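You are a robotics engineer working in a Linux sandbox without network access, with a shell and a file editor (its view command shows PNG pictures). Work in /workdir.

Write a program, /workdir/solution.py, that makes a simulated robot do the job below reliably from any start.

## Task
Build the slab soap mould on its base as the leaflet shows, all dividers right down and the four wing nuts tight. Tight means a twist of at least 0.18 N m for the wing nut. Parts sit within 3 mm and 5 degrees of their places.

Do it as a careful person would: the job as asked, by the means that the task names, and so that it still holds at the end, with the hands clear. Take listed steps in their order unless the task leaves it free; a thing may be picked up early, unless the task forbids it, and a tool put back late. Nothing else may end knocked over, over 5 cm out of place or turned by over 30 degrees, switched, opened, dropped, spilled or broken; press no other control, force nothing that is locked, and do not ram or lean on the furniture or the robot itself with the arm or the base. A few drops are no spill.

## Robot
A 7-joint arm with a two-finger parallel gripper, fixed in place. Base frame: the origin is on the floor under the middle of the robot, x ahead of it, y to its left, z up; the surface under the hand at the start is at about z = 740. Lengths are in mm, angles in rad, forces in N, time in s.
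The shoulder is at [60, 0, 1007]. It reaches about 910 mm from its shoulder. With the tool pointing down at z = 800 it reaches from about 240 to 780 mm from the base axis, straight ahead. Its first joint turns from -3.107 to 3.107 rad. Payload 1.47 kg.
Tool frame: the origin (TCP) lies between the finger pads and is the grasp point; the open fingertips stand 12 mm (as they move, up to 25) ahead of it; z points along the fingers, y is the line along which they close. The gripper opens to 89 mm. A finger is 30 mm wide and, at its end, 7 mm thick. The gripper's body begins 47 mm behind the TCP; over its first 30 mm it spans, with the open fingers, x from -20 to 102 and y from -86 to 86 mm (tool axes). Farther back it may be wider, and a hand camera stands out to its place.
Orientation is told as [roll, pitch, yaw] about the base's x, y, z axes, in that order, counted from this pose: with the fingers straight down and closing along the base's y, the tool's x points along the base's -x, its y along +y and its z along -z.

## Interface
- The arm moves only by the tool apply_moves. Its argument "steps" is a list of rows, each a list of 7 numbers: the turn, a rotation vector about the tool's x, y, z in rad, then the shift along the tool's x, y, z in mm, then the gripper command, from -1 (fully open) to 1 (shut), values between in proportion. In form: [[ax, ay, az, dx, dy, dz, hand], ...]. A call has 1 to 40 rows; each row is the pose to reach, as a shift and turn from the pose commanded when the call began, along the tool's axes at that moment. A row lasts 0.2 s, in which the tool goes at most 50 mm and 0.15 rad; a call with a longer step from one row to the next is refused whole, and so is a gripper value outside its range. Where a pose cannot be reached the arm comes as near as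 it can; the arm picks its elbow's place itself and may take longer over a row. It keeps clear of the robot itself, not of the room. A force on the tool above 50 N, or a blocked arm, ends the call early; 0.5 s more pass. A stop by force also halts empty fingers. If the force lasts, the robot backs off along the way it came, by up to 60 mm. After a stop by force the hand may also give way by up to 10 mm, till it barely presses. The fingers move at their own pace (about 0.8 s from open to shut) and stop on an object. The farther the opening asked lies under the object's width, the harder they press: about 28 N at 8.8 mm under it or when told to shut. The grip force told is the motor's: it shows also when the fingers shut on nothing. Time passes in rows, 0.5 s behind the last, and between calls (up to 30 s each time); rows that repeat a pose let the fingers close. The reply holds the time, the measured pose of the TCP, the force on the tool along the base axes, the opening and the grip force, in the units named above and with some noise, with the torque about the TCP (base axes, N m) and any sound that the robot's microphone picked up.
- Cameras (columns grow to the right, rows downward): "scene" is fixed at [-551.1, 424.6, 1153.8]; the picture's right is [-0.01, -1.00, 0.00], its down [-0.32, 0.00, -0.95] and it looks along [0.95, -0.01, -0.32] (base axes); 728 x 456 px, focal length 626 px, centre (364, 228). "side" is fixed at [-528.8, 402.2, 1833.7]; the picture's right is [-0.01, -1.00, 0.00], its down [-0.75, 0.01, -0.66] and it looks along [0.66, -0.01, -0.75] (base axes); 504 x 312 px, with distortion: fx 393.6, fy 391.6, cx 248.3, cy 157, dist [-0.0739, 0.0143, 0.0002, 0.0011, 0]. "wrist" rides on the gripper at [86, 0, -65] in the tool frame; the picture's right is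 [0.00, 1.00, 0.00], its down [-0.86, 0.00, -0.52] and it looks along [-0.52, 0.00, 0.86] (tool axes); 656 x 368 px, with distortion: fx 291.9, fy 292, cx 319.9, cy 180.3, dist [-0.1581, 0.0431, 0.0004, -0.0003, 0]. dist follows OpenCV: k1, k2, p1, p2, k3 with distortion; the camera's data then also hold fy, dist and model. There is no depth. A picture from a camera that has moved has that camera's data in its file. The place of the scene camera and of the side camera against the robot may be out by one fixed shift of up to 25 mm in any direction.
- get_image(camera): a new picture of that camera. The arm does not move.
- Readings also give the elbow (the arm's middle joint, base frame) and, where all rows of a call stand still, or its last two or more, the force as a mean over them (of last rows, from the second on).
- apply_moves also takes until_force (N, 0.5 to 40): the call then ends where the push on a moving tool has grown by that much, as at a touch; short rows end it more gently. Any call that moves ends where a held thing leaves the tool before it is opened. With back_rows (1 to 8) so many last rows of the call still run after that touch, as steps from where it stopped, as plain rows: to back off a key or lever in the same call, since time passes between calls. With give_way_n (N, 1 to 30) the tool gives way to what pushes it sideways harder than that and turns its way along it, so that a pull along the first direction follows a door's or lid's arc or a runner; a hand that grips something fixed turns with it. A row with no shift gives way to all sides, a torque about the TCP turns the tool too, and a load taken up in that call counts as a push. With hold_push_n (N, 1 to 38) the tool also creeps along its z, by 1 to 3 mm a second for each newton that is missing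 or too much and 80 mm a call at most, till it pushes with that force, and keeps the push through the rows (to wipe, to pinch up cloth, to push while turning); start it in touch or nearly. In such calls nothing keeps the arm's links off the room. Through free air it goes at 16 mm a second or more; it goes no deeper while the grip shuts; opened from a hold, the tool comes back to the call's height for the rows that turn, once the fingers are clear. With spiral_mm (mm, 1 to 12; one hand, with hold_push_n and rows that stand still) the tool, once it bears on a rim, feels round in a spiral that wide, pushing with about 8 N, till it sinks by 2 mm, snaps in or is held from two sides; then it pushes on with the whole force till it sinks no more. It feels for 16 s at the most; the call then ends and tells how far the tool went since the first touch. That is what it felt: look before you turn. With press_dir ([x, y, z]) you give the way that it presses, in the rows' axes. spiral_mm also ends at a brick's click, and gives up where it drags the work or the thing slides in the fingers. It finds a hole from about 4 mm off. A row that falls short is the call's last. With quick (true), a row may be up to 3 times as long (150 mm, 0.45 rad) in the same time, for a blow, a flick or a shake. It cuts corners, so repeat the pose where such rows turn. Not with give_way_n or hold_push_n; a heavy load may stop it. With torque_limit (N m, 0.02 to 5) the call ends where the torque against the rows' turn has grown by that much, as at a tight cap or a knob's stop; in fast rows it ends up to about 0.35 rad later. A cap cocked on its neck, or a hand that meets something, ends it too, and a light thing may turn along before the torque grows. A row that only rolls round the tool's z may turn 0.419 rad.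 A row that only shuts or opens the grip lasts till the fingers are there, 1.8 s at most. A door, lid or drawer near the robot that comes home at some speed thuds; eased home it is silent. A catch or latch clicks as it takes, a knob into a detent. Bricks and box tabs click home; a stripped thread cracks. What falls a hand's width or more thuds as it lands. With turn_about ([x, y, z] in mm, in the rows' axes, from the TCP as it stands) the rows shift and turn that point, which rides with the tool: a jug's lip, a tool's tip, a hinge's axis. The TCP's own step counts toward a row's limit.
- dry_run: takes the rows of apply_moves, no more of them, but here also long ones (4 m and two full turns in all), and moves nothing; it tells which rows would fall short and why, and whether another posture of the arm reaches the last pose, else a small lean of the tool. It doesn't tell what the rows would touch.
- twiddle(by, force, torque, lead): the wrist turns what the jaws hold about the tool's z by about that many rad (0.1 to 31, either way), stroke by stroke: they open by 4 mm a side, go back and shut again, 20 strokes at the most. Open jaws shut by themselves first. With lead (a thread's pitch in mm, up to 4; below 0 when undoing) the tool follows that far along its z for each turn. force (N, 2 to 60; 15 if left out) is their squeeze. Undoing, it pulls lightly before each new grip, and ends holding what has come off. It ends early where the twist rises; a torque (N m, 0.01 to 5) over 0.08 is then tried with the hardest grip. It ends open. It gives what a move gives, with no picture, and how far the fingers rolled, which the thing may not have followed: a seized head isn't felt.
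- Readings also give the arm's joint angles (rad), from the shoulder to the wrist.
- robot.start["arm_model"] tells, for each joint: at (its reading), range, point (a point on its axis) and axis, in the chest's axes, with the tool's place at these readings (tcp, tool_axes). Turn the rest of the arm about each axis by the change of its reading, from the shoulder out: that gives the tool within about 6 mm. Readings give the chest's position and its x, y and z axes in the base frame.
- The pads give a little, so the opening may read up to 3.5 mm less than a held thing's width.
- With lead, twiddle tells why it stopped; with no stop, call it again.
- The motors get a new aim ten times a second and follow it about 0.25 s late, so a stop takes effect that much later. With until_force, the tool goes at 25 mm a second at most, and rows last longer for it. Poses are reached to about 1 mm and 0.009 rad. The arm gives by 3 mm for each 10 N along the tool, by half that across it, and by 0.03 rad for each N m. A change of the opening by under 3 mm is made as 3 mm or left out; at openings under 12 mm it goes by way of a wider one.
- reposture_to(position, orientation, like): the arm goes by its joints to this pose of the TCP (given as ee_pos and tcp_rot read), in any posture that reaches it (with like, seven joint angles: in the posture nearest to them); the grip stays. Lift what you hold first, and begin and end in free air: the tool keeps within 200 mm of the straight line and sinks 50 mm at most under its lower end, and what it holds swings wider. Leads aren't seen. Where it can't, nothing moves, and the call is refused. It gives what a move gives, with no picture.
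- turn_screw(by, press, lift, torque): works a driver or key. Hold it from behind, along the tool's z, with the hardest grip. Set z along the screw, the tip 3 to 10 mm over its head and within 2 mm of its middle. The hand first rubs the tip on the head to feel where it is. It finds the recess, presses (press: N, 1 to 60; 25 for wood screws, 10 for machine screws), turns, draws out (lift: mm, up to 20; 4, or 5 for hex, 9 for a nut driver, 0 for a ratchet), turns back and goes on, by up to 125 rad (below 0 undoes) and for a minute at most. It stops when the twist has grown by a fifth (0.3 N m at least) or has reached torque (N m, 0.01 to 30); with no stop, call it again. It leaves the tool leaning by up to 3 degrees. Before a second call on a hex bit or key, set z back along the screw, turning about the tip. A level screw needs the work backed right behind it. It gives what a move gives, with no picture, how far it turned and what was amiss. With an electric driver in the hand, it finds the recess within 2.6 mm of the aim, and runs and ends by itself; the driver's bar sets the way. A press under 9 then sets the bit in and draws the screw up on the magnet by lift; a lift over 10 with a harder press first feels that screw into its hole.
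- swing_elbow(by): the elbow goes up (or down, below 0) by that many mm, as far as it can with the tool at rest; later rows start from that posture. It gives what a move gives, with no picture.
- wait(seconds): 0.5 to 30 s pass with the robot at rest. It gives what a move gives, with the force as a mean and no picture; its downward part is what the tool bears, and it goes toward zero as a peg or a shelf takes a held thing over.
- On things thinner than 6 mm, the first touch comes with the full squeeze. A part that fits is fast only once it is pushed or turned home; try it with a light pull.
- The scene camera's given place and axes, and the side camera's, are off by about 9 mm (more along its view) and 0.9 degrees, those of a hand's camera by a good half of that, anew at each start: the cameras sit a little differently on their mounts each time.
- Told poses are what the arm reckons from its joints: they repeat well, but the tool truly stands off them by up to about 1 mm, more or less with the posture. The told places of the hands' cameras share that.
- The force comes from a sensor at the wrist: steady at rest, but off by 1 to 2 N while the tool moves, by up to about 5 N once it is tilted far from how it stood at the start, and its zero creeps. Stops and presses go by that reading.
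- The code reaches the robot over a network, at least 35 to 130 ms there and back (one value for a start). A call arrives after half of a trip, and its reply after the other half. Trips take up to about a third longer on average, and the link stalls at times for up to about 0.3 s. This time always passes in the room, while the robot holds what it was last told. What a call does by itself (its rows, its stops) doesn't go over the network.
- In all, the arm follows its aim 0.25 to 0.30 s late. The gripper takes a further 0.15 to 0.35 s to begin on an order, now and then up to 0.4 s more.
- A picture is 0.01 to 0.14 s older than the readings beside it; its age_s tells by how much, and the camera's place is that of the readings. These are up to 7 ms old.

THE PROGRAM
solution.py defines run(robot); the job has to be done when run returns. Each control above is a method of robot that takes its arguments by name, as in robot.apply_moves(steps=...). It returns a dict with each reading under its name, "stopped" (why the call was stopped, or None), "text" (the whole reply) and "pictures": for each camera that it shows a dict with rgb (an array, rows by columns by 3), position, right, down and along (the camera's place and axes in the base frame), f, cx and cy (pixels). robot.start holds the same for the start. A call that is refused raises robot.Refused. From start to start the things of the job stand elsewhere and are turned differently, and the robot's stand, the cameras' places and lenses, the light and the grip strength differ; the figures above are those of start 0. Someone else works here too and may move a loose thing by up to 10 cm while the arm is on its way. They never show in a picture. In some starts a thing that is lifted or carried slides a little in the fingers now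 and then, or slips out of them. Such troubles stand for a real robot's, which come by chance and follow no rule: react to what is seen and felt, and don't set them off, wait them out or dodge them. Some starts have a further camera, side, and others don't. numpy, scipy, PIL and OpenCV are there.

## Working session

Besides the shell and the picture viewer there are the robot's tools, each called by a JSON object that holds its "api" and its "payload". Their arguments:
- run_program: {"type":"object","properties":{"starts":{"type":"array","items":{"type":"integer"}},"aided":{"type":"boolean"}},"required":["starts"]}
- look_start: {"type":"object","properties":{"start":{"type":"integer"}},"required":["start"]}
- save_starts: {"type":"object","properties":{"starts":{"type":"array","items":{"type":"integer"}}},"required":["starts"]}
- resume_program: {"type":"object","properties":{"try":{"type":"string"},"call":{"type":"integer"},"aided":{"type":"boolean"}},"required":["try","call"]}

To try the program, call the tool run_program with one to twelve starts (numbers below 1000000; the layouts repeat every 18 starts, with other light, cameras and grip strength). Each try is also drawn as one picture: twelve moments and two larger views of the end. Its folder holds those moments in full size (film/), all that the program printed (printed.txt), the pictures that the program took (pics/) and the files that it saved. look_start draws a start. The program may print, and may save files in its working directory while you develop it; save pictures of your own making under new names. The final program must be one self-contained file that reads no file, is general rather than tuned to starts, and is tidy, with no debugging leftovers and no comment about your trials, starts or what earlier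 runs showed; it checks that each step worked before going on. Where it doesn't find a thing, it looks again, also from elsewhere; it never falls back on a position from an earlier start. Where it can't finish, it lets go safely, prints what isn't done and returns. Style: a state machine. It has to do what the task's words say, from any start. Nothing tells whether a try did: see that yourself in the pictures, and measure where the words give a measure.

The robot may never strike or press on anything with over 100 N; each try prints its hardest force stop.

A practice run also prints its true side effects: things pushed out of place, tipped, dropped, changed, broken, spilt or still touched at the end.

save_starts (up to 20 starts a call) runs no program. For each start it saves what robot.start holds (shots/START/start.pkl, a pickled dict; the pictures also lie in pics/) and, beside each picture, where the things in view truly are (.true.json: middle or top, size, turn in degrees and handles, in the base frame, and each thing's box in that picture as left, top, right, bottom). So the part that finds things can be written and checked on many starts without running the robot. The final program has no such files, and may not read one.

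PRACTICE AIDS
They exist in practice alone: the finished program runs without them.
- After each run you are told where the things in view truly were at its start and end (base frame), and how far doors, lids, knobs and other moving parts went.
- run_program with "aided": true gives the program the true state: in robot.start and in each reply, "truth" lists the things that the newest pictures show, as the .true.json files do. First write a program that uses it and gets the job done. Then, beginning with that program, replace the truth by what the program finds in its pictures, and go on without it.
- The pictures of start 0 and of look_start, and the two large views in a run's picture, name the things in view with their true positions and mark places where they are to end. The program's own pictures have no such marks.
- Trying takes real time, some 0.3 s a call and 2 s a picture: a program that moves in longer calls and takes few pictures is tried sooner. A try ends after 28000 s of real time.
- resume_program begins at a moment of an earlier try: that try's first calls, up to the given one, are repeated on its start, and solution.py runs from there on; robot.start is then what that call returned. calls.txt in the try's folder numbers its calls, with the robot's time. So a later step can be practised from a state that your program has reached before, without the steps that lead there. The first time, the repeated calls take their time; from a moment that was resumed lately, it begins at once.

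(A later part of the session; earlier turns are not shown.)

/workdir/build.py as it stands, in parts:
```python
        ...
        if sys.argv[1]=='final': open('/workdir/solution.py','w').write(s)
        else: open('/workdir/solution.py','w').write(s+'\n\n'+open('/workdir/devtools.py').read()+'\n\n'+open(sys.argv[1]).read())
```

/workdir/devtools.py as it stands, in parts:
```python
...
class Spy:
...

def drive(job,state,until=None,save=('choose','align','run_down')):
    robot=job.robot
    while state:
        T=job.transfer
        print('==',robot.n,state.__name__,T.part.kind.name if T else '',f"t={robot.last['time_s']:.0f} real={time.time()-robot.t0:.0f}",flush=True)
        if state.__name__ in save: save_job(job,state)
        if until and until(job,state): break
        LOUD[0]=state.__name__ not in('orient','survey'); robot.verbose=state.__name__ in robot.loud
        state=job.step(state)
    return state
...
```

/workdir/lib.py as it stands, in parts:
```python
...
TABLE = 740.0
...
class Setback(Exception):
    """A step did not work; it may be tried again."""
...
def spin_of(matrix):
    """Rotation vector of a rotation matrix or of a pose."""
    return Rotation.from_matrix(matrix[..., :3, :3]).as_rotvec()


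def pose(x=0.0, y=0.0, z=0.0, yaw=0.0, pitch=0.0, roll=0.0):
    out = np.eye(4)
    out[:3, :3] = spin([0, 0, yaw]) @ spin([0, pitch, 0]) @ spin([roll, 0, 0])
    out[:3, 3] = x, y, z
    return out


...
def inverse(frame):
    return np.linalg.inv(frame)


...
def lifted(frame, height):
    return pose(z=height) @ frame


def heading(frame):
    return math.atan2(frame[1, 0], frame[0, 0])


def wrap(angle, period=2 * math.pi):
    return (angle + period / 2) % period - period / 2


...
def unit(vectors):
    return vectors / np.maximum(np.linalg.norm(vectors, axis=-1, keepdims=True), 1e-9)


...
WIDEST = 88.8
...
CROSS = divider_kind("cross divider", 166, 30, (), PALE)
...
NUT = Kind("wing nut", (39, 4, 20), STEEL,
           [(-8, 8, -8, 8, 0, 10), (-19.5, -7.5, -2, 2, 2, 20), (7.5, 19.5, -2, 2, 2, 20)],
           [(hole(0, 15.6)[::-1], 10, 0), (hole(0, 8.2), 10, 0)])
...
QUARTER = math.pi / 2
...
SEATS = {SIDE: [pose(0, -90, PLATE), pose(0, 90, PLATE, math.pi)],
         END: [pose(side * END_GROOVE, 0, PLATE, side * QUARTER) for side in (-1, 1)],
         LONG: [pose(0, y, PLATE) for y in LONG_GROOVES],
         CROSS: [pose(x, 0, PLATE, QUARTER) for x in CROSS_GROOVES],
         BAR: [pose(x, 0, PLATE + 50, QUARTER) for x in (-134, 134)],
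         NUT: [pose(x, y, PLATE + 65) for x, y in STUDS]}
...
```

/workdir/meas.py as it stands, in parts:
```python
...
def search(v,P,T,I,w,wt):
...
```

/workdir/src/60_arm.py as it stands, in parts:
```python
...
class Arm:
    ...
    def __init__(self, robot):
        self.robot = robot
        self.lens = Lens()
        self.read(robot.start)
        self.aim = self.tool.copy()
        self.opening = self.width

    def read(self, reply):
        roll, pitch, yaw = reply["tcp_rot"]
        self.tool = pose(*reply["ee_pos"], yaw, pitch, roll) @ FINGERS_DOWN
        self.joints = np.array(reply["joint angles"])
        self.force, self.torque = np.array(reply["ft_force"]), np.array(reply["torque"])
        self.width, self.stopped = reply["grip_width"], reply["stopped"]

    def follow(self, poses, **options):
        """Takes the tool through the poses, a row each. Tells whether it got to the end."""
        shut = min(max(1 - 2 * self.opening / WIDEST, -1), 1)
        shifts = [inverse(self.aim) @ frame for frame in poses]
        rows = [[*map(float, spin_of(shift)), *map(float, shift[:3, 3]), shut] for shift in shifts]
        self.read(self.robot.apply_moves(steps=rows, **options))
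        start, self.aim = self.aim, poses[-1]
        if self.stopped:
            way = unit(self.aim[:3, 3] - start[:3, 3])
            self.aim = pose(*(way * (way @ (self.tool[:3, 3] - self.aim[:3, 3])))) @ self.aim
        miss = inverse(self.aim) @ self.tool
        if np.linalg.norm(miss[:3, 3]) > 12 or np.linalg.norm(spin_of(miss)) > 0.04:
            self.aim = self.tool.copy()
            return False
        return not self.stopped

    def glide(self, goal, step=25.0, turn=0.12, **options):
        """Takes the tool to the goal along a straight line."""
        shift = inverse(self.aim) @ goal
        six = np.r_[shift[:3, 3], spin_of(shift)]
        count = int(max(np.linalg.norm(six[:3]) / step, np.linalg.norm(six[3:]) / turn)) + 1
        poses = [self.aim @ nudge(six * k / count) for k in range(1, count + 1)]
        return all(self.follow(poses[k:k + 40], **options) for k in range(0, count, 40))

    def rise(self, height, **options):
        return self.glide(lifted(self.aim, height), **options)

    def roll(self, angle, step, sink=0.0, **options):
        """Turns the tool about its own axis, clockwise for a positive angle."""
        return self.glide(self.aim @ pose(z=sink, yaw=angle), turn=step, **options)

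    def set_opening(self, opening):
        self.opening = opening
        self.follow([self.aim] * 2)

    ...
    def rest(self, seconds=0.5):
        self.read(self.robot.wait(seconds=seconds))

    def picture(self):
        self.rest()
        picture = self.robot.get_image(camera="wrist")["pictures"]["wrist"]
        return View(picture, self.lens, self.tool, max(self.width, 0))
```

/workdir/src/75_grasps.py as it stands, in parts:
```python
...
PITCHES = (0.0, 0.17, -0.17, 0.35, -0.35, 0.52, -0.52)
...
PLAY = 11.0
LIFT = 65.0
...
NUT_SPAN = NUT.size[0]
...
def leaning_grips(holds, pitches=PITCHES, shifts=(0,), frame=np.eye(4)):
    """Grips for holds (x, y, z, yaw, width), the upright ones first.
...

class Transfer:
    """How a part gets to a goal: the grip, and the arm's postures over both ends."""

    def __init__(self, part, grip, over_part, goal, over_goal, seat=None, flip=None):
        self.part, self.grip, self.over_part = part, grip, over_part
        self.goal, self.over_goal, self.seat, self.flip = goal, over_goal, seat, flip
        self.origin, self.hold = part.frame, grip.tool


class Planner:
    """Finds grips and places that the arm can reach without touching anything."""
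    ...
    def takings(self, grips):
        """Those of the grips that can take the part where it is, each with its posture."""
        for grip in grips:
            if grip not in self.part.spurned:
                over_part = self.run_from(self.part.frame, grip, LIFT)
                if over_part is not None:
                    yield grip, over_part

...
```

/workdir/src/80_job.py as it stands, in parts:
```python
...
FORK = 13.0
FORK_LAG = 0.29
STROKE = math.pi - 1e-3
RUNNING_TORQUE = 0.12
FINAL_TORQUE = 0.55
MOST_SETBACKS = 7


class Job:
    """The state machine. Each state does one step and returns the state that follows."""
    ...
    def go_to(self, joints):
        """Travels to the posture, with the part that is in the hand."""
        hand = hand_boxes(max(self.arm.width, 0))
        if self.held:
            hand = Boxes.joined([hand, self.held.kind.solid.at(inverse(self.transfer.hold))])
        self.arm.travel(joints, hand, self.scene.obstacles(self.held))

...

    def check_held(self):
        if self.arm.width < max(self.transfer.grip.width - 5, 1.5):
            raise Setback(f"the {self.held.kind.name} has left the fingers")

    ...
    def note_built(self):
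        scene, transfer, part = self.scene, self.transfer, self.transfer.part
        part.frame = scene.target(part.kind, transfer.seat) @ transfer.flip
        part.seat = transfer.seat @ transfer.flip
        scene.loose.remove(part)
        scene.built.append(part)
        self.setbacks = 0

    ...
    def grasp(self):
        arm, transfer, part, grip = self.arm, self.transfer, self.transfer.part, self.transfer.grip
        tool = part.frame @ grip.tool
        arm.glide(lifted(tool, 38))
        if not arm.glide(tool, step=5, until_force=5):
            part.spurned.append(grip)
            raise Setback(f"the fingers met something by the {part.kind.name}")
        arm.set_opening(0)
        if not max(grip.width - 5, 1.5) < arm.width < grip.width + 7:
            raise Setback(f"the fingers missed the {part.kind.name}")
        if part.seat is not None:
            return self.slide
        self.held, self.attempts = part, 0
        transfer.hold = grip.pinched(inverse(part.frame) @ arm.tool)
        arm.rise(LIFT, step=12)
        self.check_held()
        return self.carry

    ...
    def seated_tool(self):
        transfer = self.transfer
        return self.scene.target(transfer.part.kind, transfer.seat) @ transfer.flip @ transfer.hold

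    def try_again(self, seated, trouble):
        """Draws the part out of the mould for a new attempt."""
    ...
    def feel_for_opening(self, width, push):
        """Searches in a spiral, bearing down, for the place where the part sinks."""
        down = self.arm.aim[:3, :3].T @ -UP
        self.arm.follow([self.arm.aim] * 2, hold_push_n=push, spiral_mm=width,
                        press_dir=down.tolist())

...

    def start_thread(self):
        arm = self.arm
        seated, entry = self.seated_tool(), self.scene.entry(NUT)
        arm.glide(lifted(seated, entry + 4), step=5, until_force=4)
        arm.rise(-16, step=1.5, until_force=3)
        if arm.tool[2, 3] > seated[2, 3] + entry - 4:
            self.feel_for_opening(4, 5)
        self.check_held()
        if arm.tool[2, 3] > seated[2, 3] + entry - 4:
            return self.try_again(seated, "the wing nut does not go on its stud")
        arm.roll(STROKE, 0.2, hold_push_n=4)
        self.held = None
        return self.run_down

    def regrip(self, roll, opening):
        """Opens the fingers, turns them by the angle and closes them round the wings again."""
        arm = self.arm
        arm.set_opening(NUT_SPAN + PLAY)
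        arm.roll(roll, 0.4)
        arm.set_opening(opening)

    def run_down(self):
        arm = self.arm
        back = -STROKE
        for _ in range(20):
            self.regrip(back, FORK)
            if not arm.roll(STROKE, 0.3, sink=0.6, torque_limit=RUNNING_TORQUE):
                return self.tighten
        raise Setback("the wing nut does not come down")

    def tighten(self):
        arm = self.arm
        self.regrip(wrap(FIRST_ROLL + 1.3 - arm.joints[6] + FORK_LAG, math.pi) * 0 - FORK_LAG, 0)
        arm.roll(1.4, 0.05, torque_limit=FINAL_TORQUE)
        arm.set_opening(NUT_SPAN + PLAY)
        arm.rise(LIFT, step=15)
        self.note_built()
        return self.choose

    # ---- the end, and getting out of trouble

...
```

{"api": "resume_program", "payload": {"try": "013_start0", "call": 326, "aided": true}}

```text
start 0: the program ran to its end; ended at 903 s after 214 calls; force stops 0; side effects: none; picture: runs/023_start0/film.png
truly, at the start (base frame, mm): mould base middle [361.0, 449.0, 791.0], turned -33.0 degrees; side board middle [170.0, 551.0, 765.0], turned -136.0 degrees; end board middle [138.0, 655.0, 765.0], turned -137.0 degrees; clamp bar middle [183.0, 356.0, 747.0], turned -139.0 degrees; side board middle [129.0, 591.0, 765.0], turned -137.0 degrees; end board middle [110.0, 711.0, 765.0], turned -123.0 degrees; clamp bar middle [366.0, 175.0, 747.0], turned 46.0 degrees; long divider middle [609.0, 194.0, 779.0], turned 42.0 degrees; long divider middle [631.0, 170.0, 779.0], turned 42.0 degrees; cross divider middle [523.0, 289.0, 779.0], turned 42.0 degrees; cross divider middle [545.0, 265.0, 779.0], turned 42.0 degrees; cross divider middle [566.0, 241.0, 779.0], turned 42.0 degrees; cross divider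 middle [588.0, 217.0, 779.0], turned 42.0 degrees; wing nut middle [378.0, 73.0, 748.0], turned 5.0 degrees; wing nut middle [472.0, 20.0, 748.0], turned -73.0 degrees; wing nut middle [500.0, 82.0, 750.0], turned 37.0 degrees
truly, at the end (base frame, mm): mould base middle [361.0, 448.0, 791.0], turned -34.0 degrees; side board middle [311.0, 373.0, 787.0], turned -34.0 degrees; end board middle [267.0, 512.0, 787.0], turned -124.0 degrees; clamp bar middle [249.0, 523.0, 819.0], turned -34.0 degrees; side board middle [411.0, 523.0, 787.0], turned 146.0 degrees; end board middle [457.0, 385.0, 787.0], turned 56.0 degrees; clamp bar middle [472.0, 374.0, 819.0], turned 146.0 degrees; long divider middle [376.0, 471.0, 795.0], turned -34.0 degrees; long divider middle [347.0, 426.0, 795.0], turned -34.0 degrees; cross divider middle [417.0, 413.0, 795.0], turned 56.0 degrees; cross divider middle [307.0, 486.0, 795.0], turned 56.0 degrees; cross divider middle [380.0, 437.0, 795.0], turned 56.0 degrees; cross divider middle [344.0, 461.0, 795.0], turned 56.0 degrees; wing nut middle [378.0, 73.0, 748.0], turned 5.0 degrees; wing nut middle [522.0, 449.0, 837.0], turned -78.0 degrees; wing nut middle [422.0, 299.0, 837.0], turned -84.0 degrees
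 -0.667] F=[-0.5, -0.2, 0.5] M=[0.01, -0.07, 0.01] w=49.6 0.0 q=[ 0.7   0.7   0.1   1.36 -0.07  1.09 -1.67] joints allow a turn about the tool's z of: [5.061, -1.571]
#532 apply_ n=2  t=890 (1.1) p=[521.9, 447.7, 861.8] r=[0.0, 0.0, -0.677] F=[-0.1, 0.4, 0.6] M=[0.0, -0.08, 0.03] w=12.8 0.5 q=[ 0.7   0.7   0.09  1.36 -0.07  1.09 -1.66] joints allow a turn about the tool's z of: [5.061, -1.571]
#533 apply_ n=11 {'torque_limit': 0.12} t=891 (1.7) p=[521.4, 448.3, 861.2] r=[0.002, 0.002, -1.149] F=[-0.7, 0.3, 1.1] M=[-0.02, -0.09, 0.01] w=12.0 1.0 q=[ 0.77  0.69 -0.    1.36  0.    1.08 -1.22] joints allow a turn about the tool's z of: [4.712, -2.094] stopped in row 4: the torque grew by the amount asked; the commanded pose is now the measured one
== 533 tighten wing nut t=891 real=260
#534 apply_ n=2  t=893 (0.9) p=[522.0, 448.5, 861.2] r=[0.003, 0.002, -1.15] F=[-0.5, -0.2, 0.7] M=[0.02, -0.08, 0.01] w=49.9 0.1 q=[ 0.77  0.7  -0.    1.36  0.    1.08 -1.22] joints allow a turn about the tool's z of: [4.712, -2.094]
#535 apply_ n=1  t=894 (0.2) p=[521.3, 449.0, 861.3] r=[0.004, 0.002, -0.857] F=[-0.5, 0.3, 0.4] M=[-0.05, -0.07, 0.02] w=49.9 0.1 q=[ 0.73  0.7   0.06  1.36 -0.04  1.08 -1.49] joints allow a turn about the tool's z of: [4.887, -1.745]
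#536 apply_ n=2  t=895 (1.5) p=[521.7, 448.7, 862.3] r=[0.004, 0.002, -0.86] F=[-0.5, 0.0, 1.1] M=[0.04, -0.09, -0.02] w=7.6 28.0 q=[ 0.73  0.7   0.06  1.36 -0.04  1.09 -1.49] joints allow a turn about the tool's z of: [4.887, -1.745]
#537 apply_ n=28 {'torque_limit': 0.55} t=900 (7.0) p=[521.9, 448.8, 862.3] r=[0.003, 0.002, -1.497] F=[-0.5, 0.2, 0.6] M=[-0.03, -0.06, 0.2] w=7.9 28.1 q=[ 0.8   0.69 -0.05  1.36  0.03  1.08 -0.89] joints allow a turn about the tool's z of: [4.363, -2.443] stopped in row 14: the torque grew by the amount asked; the commanded pose is now the measured one
#538 apply_ n=2  t=902 (1.1) p=[522.2, 448.5, 862.3] r=[0.003, 0.002, -1.501] F=[-0.6, -0.1, 0.6] M=[0.0, -0.09, 0.01] w=49.6 0.1 q=[ 0.8   0.69 -0.05  1.36  0.03  1.08 -0.89] joints allow a turn about the tool's z of: [4.363, -2.443]
#539 apply_ n=5  t=903 (0.4) p=[521.6, 448.7, 926.9] r=[0.003, 0.002, -1.501] F=[-0.4, 0.2, 0.4] M=[-0.05, -0.07, 0.01] w=49.6 0.1 q=[ 0.8   0.64 -0.04  1.26  0.02  1.24 -0.88] joints allow a turn about the tool's z of: [4.189, -2.443]
== 539 choose wing nut t=903 real=271
[([378.0, 73.0, 748.0], 5.0, 90), ([522.0, 449.0, 837.0], -78.0, 0), ([422.0, 299.0, 837.0], -84.0, 0)]
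```

```bash
cd /workdir; cat > pl.py <<'E'
import sys,re,glob
f=sorted(glob.glob(f'/workdir/runs/{sys.argv[1]}*/printed.txt'))[0] if '_' not in sys.argv[1] else f'/workdir/runs/{sys.argv[1]}/printed.txt'
for l in open(f):
    l=re.sub(r" joints allow a turn about the tool's z of: \[.*?\]",'',l.rstrip()); l=re.sub(r' q=\[.* (\S+?) *\]',r' j7=\1',l); l=l.replace('apply_ ','').replace(', ',',').replace('the commanded pose is now the measured one','')
    if l: print(l[:330])
E
python3 pl.py 023 | grep -v "^#.* n=2  \|^#.* n=8  " | cut -c1-300
```

```text
== 326 survey  t=513 real=0
== 359 choose  t=552 real=28
== 359 sight wing nut t=552 real=28
   nut U [500.31  81.61] 37 0.82
== 365 choose wing nut t=572 real=33
== 365 approach wing nut t=572 real=34
   nut U [500.31  81.61] 37 0.71
== 371 grasp wing nut t=581 real=37
#373 n=8 {'until_force': 5} t=585 (0.5) p=[500.7,81.7,775.6] r=[0.0,0.004,0.651] F=[0.0,0.0,0.6] M=[-0.03,0.0,0.0] w=14.8 0.0 j7=2.69
#375 n=6  t=588 (0.8) p=[500.2,81.6,840.7] r=[0.0,0.004,0.651] F=[-0.3,0.2,0.2] M=[-0.05,-0.04,0.01] w=3.6 26.0 j7=2.68
== 375 carry wing nut t=588 real=39
== 377 align wing nut t=595 real=43
   fit basex13 0.67 [0.04 0.05 0.00 | 0 -0 -0]
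== 379 start_thread wing nut t=596 real=44
#380 n=4 {'until_force': 4} t=598 (0.7) p=[423.0,299.1,882.5] r=[-0.002,0.005,-0.752] F=[0.2,0.1,0.1] M=[-0.03,0.03,0.01] w=3.6 25.6 j7=-1.7
#381 n=11 {'until_force': 3} t=601 (3.6) p=[422.9,299.2,869.6] r=[-0.002,0.005,-0.752] F=[0.3,0.5,0.6] M=[-0.06,-0.01,0.01] w=3.6 25.2 j7=-1.7 stopped in row 10: the force on the tool changed by as much as was asked; the commanded pose now lies on the row's line,as far along as the tool got
#382 n=16 {'hold_push_n': 4} t=604 (7.7) p=[422.2,299.8,869.0] r=[0.0,-0.004,2.388] F=[0.9,2.9,1.9] M=[-0.06,-0.14,0.03] w=3.6 25.5 j7=1.42
== 382 run_down wing nut t=604 real=56
#386 n=11 {'torque_limit': 0.12} t=613 (5.1) p=[422.3,299.4,867.2] r=[-0.002,-0.001,2.393] F=[0.2,0.4,0.3] M=[-0.05,0.01,0.03] w=13.7 1.3 j7=1.43
#390 n=11 {'torque_limit': 0.12} t=621 (4.7) p=[422.5,299.4,866.7] r=[0.003,-0.002,2.387] F=[0.5,1.1,-0.4] M=[-0.01,0.02,0.04] w=13.7 0.6 j7=1.44
#394 n=11 {'torque_limit': 0.12} t=629 (4.8) p=[422.5,299.3,865.9] r=[-0.004,-0.003,2.388] F=[0.0,-0.5,0.7] M=[0.01,0.06,0.03] w=12.8 0.4 j7=1.43
#398 n=11 {'torque_limit': 0.12} t=638 (4.4) p=[422.8,299.1,865.0] r=[0.002,-0.002,2.389] F=[0.0,0.2,0.4] M=[0.02,0.01,0.01] w=12.8 0.2 j7=1.43
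#402 n=11 {'torque_limit': 0.12} t=646 (4.3) p=[422.3,299.2,864.5] r=[-0.004,-0.002,2.393] F=[0.1,0.0,0.4] M=[-0.03,0.04,0.04] w=13.2 1.0 j7=1.42
#406 n=11 {'torque_limit': 0.12} t=654 (4.4) p=[422.5,299.4,864.1] r=[-0.002,-0.004,2.388] F=[0.2,0.2,0.1] M=[0.01,0.08,0.03] w=13.7 0.3 j7=1.42
#410 n=11 {'torque_limit': 0.12} t=663 (5.0) p=[422.5,299.3,863.7] r=[-0.003,-0.004,2.385] F=[-0.6,0.2,0.2] M=[0.04,-0.02,0.03] w=12.8 1.2 j7=1.42
#414 n=11 {'torque_limit': 0.12} t=671 (4.7) p=[422.4,299.1,862.8] r=[-0.002,-0.005,2.388] F=[-0.1,-0.2,0.6] M=[0.03,0.06,0.02] w=13.2 0.7 j7=1.43
#418 n=11 {'torque_limit': 0.12} t=680 (4.9) p=[422.8,299.3,862.5] r=[-0.003,-0.005,2.393] F=[-0.2,0.1,0.3] M=[0.0,0.03,0.03] w=13.2 1.0 j7=1.42
#422 n=11 {'torque_limit': 0.12} t=688 (4.6) p=[423.0,299.0,861.7] r=[0.0,-0.004,2.387] F=[-0.1,0.5,0.5] M=[-0.02,0.03,0.03] w=13.7 0.5 j7=1.43
#426 n=11 {'torque_limit': 0.12} t=696 (4.9) p=[423.1,299.1,861.3] r=[-0.003,-0.007,2.386] F=[0.1,0.0,0.5] M=[-0.01,-0.01,0.02] w=12.8 0.3 j7=1.43
#430 n=11 {'torque_limit': 0.12} t=703 (2.3) p=[423.1,298.7,860.9] r=[-0.003,0.003,-1.265] F=[0.3,-0.5,0.7] M=[0.05,0.03,-0.02] w=8.8 2.0 j7=-1.18 stopped in row 4: the torque grew by the amount asked; 
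== 430 tighten wing nut t=703 real=149
#432 n=1  t=706 (0.2) p=[422.7,299.5,861.0] r=[-0.003,0.004,-0.974] F=[0.0,-0.1,0.3] M=[0.0,0.01,0.0] w=49.6 0.0 j7=-1.46
#434 n=28 {'torque_limit': 0.55} t=712 (8.4) p=[422.4,299.0,860.9] r=[-0.002,0.003,-1.594] F=[-0.1,-0.3,0.5] M=[0.03,-0.01,0.04] w=7.6 28.2 j7=-0.85 stopped in row 14: the torque grew by the amount asked; 
#436 n=5  t=716 (0.4) p=[422.1,298.9,926.4] r=[-0.002,0.004,-1.59] F=[-0.3,0.0,0.4] M=[-0.02,-0.02,-0.01] w=49.9 0.2 j7=-0.86
== 436 choose wing nut t=716 real=162
== 436 sight wing nut t=716 real=163
   nut L [472.25  18.99] -73 0.86
== 442 choose wing nut t=723 real=166
== 442 approach wing nut t=723 real=166
   nut L [472.25  18.99] -73 0.72
== 448 grasp wing nut t=733 real=169
#450 n=8 {'until_force': 5} t=736 (0.6) p=[461.2,15.6,768.3] r=[0.0,-0.175,0.298] F=[0.1,0.4,0.7] M=[-0.07,0.04,-0.01] w=49.9 0.0 j7=2.71
#452 n=6  t=740 (0.7) p=[460.4,15.4,833.2] r=[-0.002,-0.177,0.298] F=[-0.1,0.3,0.3] M=[-0.06,0.0,-0.01] w=38.9 27.9 j7=2.77
== 452 carry wing nut t=740 real=171
== 455 set_down wing nut t=744 real=174
== 459 choose wing nut t=751 real=176
== 459 sight wing nut t=751 real=176
   nut U [460.39 147.27] -44 0.84
== 467 choose wing nut t=763 real=181
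== 467 approach wing nut t=763 real=181
   nut U [460.39 147.27] -44 0.70
== 473 grasp wing nut t=772 real=184
#475 n=8 {'until_force': 5} t=775 (0.5) p=[460.6,146.8,775.4] r=[-0.004,0.002,-0.766] F=[-0.4,0.0,0.7] M=[-0.02,-0.05,0.01] w=14.8 0.2 j7=-2.02
#477 n=6  t=779 (0.8) p=[460.6,147.3,840.3] r=[-0.003,0.002,-0.767] F=[-0.2,0.0,0.3] M=[0.01,-0.03,0.0] w=3.6 25.7 j7=-2.02
== 477 carry wing nut t=779 real=186
== 480 align wing nut t=783 real=188
   fit basex14 0.65 [-0.00 -0.75 0.00 | -0 -0 -3]
== 482 start_thread wing nut t=784 real=189
#483 n=4 {'until_force': 4} t=786 (0.7) p=[521.6,447.7,882.6] r=[-0.002,0.002,-0.671] F=[-0.4,0.2,0.4] M=[-0.04,-0.06,0.0] w=3.6 25.5 j7=-1.7
#484 n=11 {'until_force': 3} t=788 (3.2) p=[523.0,448.2,870.2] r=[-0.002,0.002,-0.671] F=[0.3,0.9,0.9] M=[-0.06,-0.05,0.01] w=3.6 25.5 j7=-1.7 stopped in row 10: the force on the tool changed by as much as was asked; the commanded pose now lies on the row's line,as far along as the tool got
#485 n=16 {'hold_push_n': 4} t=792 (5.5) p=[521.4,449.2,869.6] r=[-0.006,-0.002,2.473] F=[-1.6,1.7,2.9] M=[-0.02,-0.05,0.04] w=3.6 25.4 j7=1.25
== 485 run_down wing nut t=792 real=199
#489 n=11 {'torque_limit': 0.12} t=801 (2.6) p=[522.3,448.2,868.1] r=[-0.005,-0.005,2.468] F=[-0.1,1.8,0.5] M=[0.0,-0.02,0.03] w=13.7 0.6 j7=1.26
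#493 n=11 {'torque_limit': 0.12} t=809 (3.0) p=[522.3,448.2,866.9] r=[-0.004,-0.003,2.466] F=[-0.2,1.4,1.2] M=[-0.01,-0.11,0.03] w=12.8 1.0 j7=1.26
#497 n=11 {'torque_limit': 0.12} t=818 (3.0) p=[522.5,447.5,866.8] r=[0.0,-0.002,2.468] F=[-0.1,1.5,0.4] M=[-0.01,-0.11,0.04] w=12.8 0.7 j7=1.25
#501 n=11 {'torque_limit': 0.12} t=826 (2.7) p=[522.6,447.7,866.4] r=[-0.005,-0.004,2.466] F=[0.0,2.0,1.6] M=[-0.01,-0.06,0.03] w=13.2 0.7 j7=1.26
#505 n=11 {'torque_limit': 0.12} t=834 (2.7) p=[521.9,448.0,865.3] r=[-0.005,-0.004,2.471] F=[0.3,1.7,0.5] M=[-0.03,-0.07,0.03] w=13.2 0.8 j7=1.24
#509 n=11 {'torque_limit': 0.12} t=842 (3.1) p=[522.1,447.9,864.9] r=[0.0,-0.001,2.472] F=[-0.1,1.5,0.8] M=[-0.01,-0.08,0.04] w=13.7 0.4 j7=1.25
#513 n=11 {'torque_limit': 0.12} t=851 (3.1) p=[522.3,447.7,863.7] r=[0.0,-0.003,2.47] F=[-0.4,1.3,0.8] M=[-0.02,-0.11,0.02] w=12.8 0.4 j7=1.24
#517 n=11 {'torque_limit': 0.12} t=859 (2.8) p=[521.5,448.1,863.7] r=[0.002,-0.002,2.464] F=[-0.4,1.5,1.4] M=[0.0,-0.11,0.02] w=12.8 0.9 j7=1.26
#521 n=11 {'torque_limit': 0.12} t=867 (3.2) p=[521.9,448.2,862.4] r=[0.002,-0.002,2.471] F=[-0.3,1.5,0.8] M=[-0.01,-0.09,0.03] w=13.2 0.8 j7=1.24
#525 n=11 {'torque_limit': 0.12} t=876 (3.5) p=[521.4,448.4,862.4] r=[0.001,-0.002,2.471] F=[-0.1,1.9,0.5] M=[0.04,-0.09,0.05] w=13.7 0.9 j7=1.25
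#529 n=11 {'torque_limit': 0.12} t=884 (3.5) p=[522.2,447.9,861.9] r=[-0.004,-0.005,2.466] F=[-0.5,1.8,0.4] M=[0.03,-0.06,0.04] w=12.8 0.5 j7=1.25
#533 n=11 {'torque_limit': 0.12} t=891 (1.7) p=[521.4,448.3,861.2] r=[0.002,0.002,-1.149] F=[-0.7,0.3,1.1] M=[-0.02,-0.09,0.01] w=12.0 1.0 j7=-1.22 stopped in row 4: the torque grew by the amount asked; 
== 533 tighten wing nut t=891 real=260
#535 n=1  t=894 (0.2) p=[521.3,449.0,861.3] r=[0.004,0.002,-0.857] F=[-0.5,0.3,0.4] M=[-0.05,-0.07,0.02] w=49.9 0.1 j7=-1.49
#537 n=28 {'torque_limit': 0.55} t=900 (7.0) p=[521.9,448.8,862.3] r=[0.003,0.002,-1.497] F=[-0.5,0.2,0.6] M=[-0.03,-0.06,0.2] w=7.9 28.1 j7=-0.89 stopped in row 14: the torque grew by the amount asked; 
#539 n=5  t=903 (0.4) p=[521.6,448.7,926.9] r=[0.003,0.002,-1.501] F=[-0.4,0.2,0.4] M=[-0.05,-0.07,0.01] w=49.6 0.1 j7=-0.88
== 539 choose wing nut t=903 real=271
[([378.0,73.0,748.0],5.0,90),([522.0,449.0,837.0],-78.0,0),([422.0,299.0,837.0],-84.0,0)]
```

```bash
cd /workdir; python3 - <<'E'
p='src/60_arm.py'; s=open(p).read()
a=s.index("        start, self.aim = self.aim, poses[-1]"); b=s.index("    def glide(")
s=s[:a]+'''        start, self.aim = self.aim, poses[-1]
        if self.stopped and "until_force" in options:
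            way = unit(self.aim[:3, 3] - start[:3, 3])
            self.aim = pose(*(way * (way @ (self.tool[:3, 3] - self.aim[:3, 3])))) @ self.aim
        elif self.stopped or "hold_push_n" in options:
            self.aim = self.tool
        return self.is_on_aim(12, 0.04) and not self.stopped

    def is_on_aim(self, shift, turn):
        """Whether the tool stands so near its aim; if not, its pose counts as the aim."""
        miss = inverse(self.aim) @ self.tool
        if np.linalg.norm(miss[:3, 3]) > shift or np.linalg.norm(spin_of(miss)) > turn:
            self.aim = self.tool
            return False
        return True

'''+s[b:]
s=s.replace('''    def roll(self, angle, step, sink=0.0, **options):
        """Turns the tool about its own axis, clockwise for a positive angle."""
        return self.glide(self.aim @ pose(z=sink, yaw=angle), turn=step, **options)
''','''    def roll(self, angle, step, lead=0.0, **options):
        """Turns the tool about its own axis, clockwise for a positive angle, like a screw."""
        count = int(abs(angle) / step) + 1
        angles = np.arange(1, count + 1) * angle / count
        return self.follow([self.aim @ pose(z=lead * a / (2 * math.pi), yaw=a) for a in angles],
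                           **options)
''')
s=s.replace('''        self.rest()
        picture =''','''        self.rest()
        self.is_on_aim(1.6, 0.012)
        picture =''')
s=s.replace("self.tool.copy()","self.tool")
open(p,'w').write(s)

p='src/75_grasps.py'; s=open(p).read()
s=s.replace('''

class Transfer:''','''TAB_PRESSES = leaning_grips([(0, 0, CROSS.size[2], QUARTER, 0)], PITCHES[:3])


class Transfer:''',1)
open(p,'w').write(s)

p='src/80_job.py'; s=open(p).read()
s=s.replace('''FORK_LAG = 0.29
STROKE = math.pi - 1e-3
RUNNING_TORQUE = 0.12
FINAL_TORQUE = 0.55
''','''FORK_LAG = 0.29
THREAD_PITCH = 1.25
RUNNING_TORQUE = 0.12
# Of this, up to 0.25 N m is the pads' friction on the stud.
FINAL_TORQUE = 0.52
''')
a=s.index("    def start_thread(self):")
s=s[:a]+'''    def start_thread(self):
        """Lets the nut slide onto its stud, turns it into the thread and tries it with a pull."""
        arm = self.arm
        seated, entry = self.seated_tool(), self.scene.entry(NUT)
        on_stud = seated[2, 3] + entry - 4
        arm.glide(lifted(seated, entry + 4), step=5, until_force=4)
        arm.rise(-17, step=1.5, until_force=3)
        if arm.tool[2, 3] > on_stud:
            self.feel_for_opening(4, 5)
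        self.check_held()
        if arm.tool[2, 3] < on_stud:
            arm.roll(HALF_TURN, 0.2, hold_push_n=4)
            if not arm.rise(7, step=1.0, until_force=4):
                self.held, self.attempts = None, 0
                return self.run_down
        return self.try_again(seated, "the wing nut does not go on its stud")

    def rolled(self):
        """How far the hand has turned from where it began on this nut."""
        return wrap(heading(self.seated_tool()) - heading(self.arm.tool) - 1.8) + 1.8

    def regrip(self, roll, opening, rise=0.0):
        """Opens the fingers, turns them by the angle and closes them round the wings again."""
        arm = self.arm
        arm.set_opening(NUT_SPAN + PLAY)
        arm.aim = arm.aim
        arm.roll(roll, 0.4)
        if rise:
            arm.rise(rise)
        arm.set_opening(opening)

    def run_down(self):
        """Turns the nut on by half a turn, unless it comes to bear."""
        self.attempts += 1
        if self.attempts > 24:
            raise Setback("the wing nut does not come down")
        self.regrip(-HALF_TURN if self.rolled() > 2.6 else 0.0, FORK, 1.5 * (self.attempts == 1))
        is_free = self.arm.roll(min(math.pi - self.rolled(), HALF_TURN), 0.3, THREAD_PITCH,
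                                torque_limit=RUNNING_TORQUE)
        return self.run_down if is_free else self.tighten

    def tighten(self):
        arm = self.arm
        self.regrip(-FORK_LAG, 0)
        if arm.roll(1.1, 0.05, THREAD_PITCH, torque_limit=FINAL_TORQUE):
            return self.run_down
        if arm.tool[2, 3] > self.seated_tool()[2, 3] + 5:
            raise Setback("the wing nut jams before it is down")
        arm.set_opening(NUT_SPAN + PLAY)
        arm.rise(LIFT, step=15)
        self.note_built()
        return self.choose

    # ---- the end, and getting out of trouble

    def press_dividers(self):
        """Presses on each cross divider, which shows that it and the long ones are right down."""
        arm, scene = self.arm, self.scene
        arm.set_opening(0)
        for divider in (part for part in scene.built if part.kind is CROSS):
            for grip, over_part in Planner(scene, divider, 0).takings(TAB_PRESSES):
                self.go_to(over_part)
                tool = divider.frame @ grip.tool
                for force in (6, 20):
                    if force == 6 or arm.tool[2, 3] > tool[2, 3] + 2:
                        arm.glide(lifted(tool, -force / 2), step=3, until_force=force)
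                height = arm.tool[2, 3] - tool[2, 3]
                arm.rise(LIFT, step=15)
                if height > 2.5:
                    raise Setback("a cross divider is not right down")
                break
        return self.finish

    def finish(self):
        self.withdraw()
        print("The mould is built.")
        return None

    def withdraw(self):
        """Opens the fingers a little and lifts them clear of the bench."""
        arm = self.arm
        self.held = None
        arm.set_opening(min(arm.width + PLAY, WIDEST))
        if arm.tool[2, 3] < TABLE + 200:
            arm.rise(TABLE + 200 - arm.tool[2, 3], step=10, until_force=15)

    def recover(self):
        """Puts back what is still in the hand, and looks again."""
        transfer = self.transfer
        if self.held and self.is_holding():
            transfer.goal, transfer.over_goal = transfer.origin, transfer.over_part
            transfer.seat = None
            return self.carry
        self.withdraw()
        return self.survey if self.scene and self.scene.base else self.orient

    def give_up(self):
        """Lowers what is in the hand until it rests, lets go and tells what is left undone."""
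        arm = self.arm
        try:
            if self.held and self.is_holding():
                arm.rise(TABLE - arm.tool[2, 3], step=5, until_force=4)
            self.withdraw()
        except self.robot.Refused as trouble:
            print(f"The hand could not be withdrawn: {trouble}")
        built = [part.kind for part in self.scene.built] if self.scene else []
        undone = [f"{len(seats) - built.count(kind)} x {kind.name}"
                  for kind, seats in SEATS.items() if built.count(kind) < len(seats)]
        print("Not done:", ", ".join(undone) or "the dividers are not all right down")
        return None


def run(robot):
    Job(robot).run()
'''
s=s.replace('''    def check_held(self):
        if self.arm.width < max(self.transfer.grip.width - 5, 1.5):
''','''    def is_holding(self):
        return self.arm.width > max(self.transfer.grip.width - 5, 1.5)

    def check_held(self):
        if not self.is_holding():
''')
s=s.replace("if not max(grip.width - 5, 1.5) < arm.width < grip.width + 7:","if not self.is_holding() or arm.width > grip.width + 7:")
s=s.replace("        arm.aim = arm.aim\n","")
s=s.replace("THREAD_PITCH = 1.25\n","THREAD_PITCH = 1.25\nHALF_TURN = math.pi - 1e-3\n")
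open(p,'w').write(s)

p='devtools.py'; s=open(p).read()
s=s.replace("save=('choose','align','run_down')","save=('choose','align','recover','carry')")
s=s.replace("""        print('==',robot.n,state.__name__,T.part.kind.name if T else '',f"t={robot.last['time_s']:.0f} real={time.time()-robot.t0:.0f}",flush=True)
""","""        print('==',robot.n,state.__name__,T.part.kind.name if T else '',f"t={robot.last['time_s']:.0f} real={time.time()-robot.t0:.0f}",flush=True)
        if state.__name__=='recover': print('TRUTH',[(t['name'],t['centre'],t['yaw'],t['tilt']) for t in robot.r.get_image(camera='scene').get('truth',[])]); robot.n+=1
""")
s=s.replace("robot.verbose=state.__name__ in robot.loud","robot.verbose=robot.loud=='all' or state.__name__ in robot.loud")
open(p,'w').write(s)
E
cat > x_a.py <<'E'
def run(robot):
    robot=Spy(robot,False); robot.loud='all'; job=Job(robot)
    drive(job,job.orient,lambda j,s:j.setbacks>=3)
    print('\n'*30)
E
cat > sm.py <<'E'
"""summary of runs: python3 sm.py 024"""
import sys,re,glob
for f in sorted(glob.glob(f'/workdir/runs/{sys.argv[1]}*/printed.txt')):
    L=open(f).read().split('\n'); S=[l for l in L if l.startswith('==')]
    ex=[]
    for l in L:
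        if l.startswith('== '): cur=' '.join(l.split()[1:5])
        if l.startswith(('Setback','Not done','The mould is','Traceback')) or 'Error' in l or 'REFUSED' in l: ex.append(f'[{cur}] '+l[:110])
        elif 'spiral_mm' in l: ex.append(f'[{cur}] spiral')
        elif re.search('heard|sound|thud|crack|left the tool|above 50|blocked|falls? short',l): ex.append(f'[{cur}] '+re.sub(r".*\]","",l)[:110])
    n=lambda k:sum(l.split()[2]==k for l in S)
    print(f.split('/')[-2],S[-1][3:] if S else '',{k:n(k) for k in('survey','slide','set_down','align','tighten')}); [print('    ',e) for e in ex[:14]]
E
python3 build.py x_a.py
```

```text
(no output)
```

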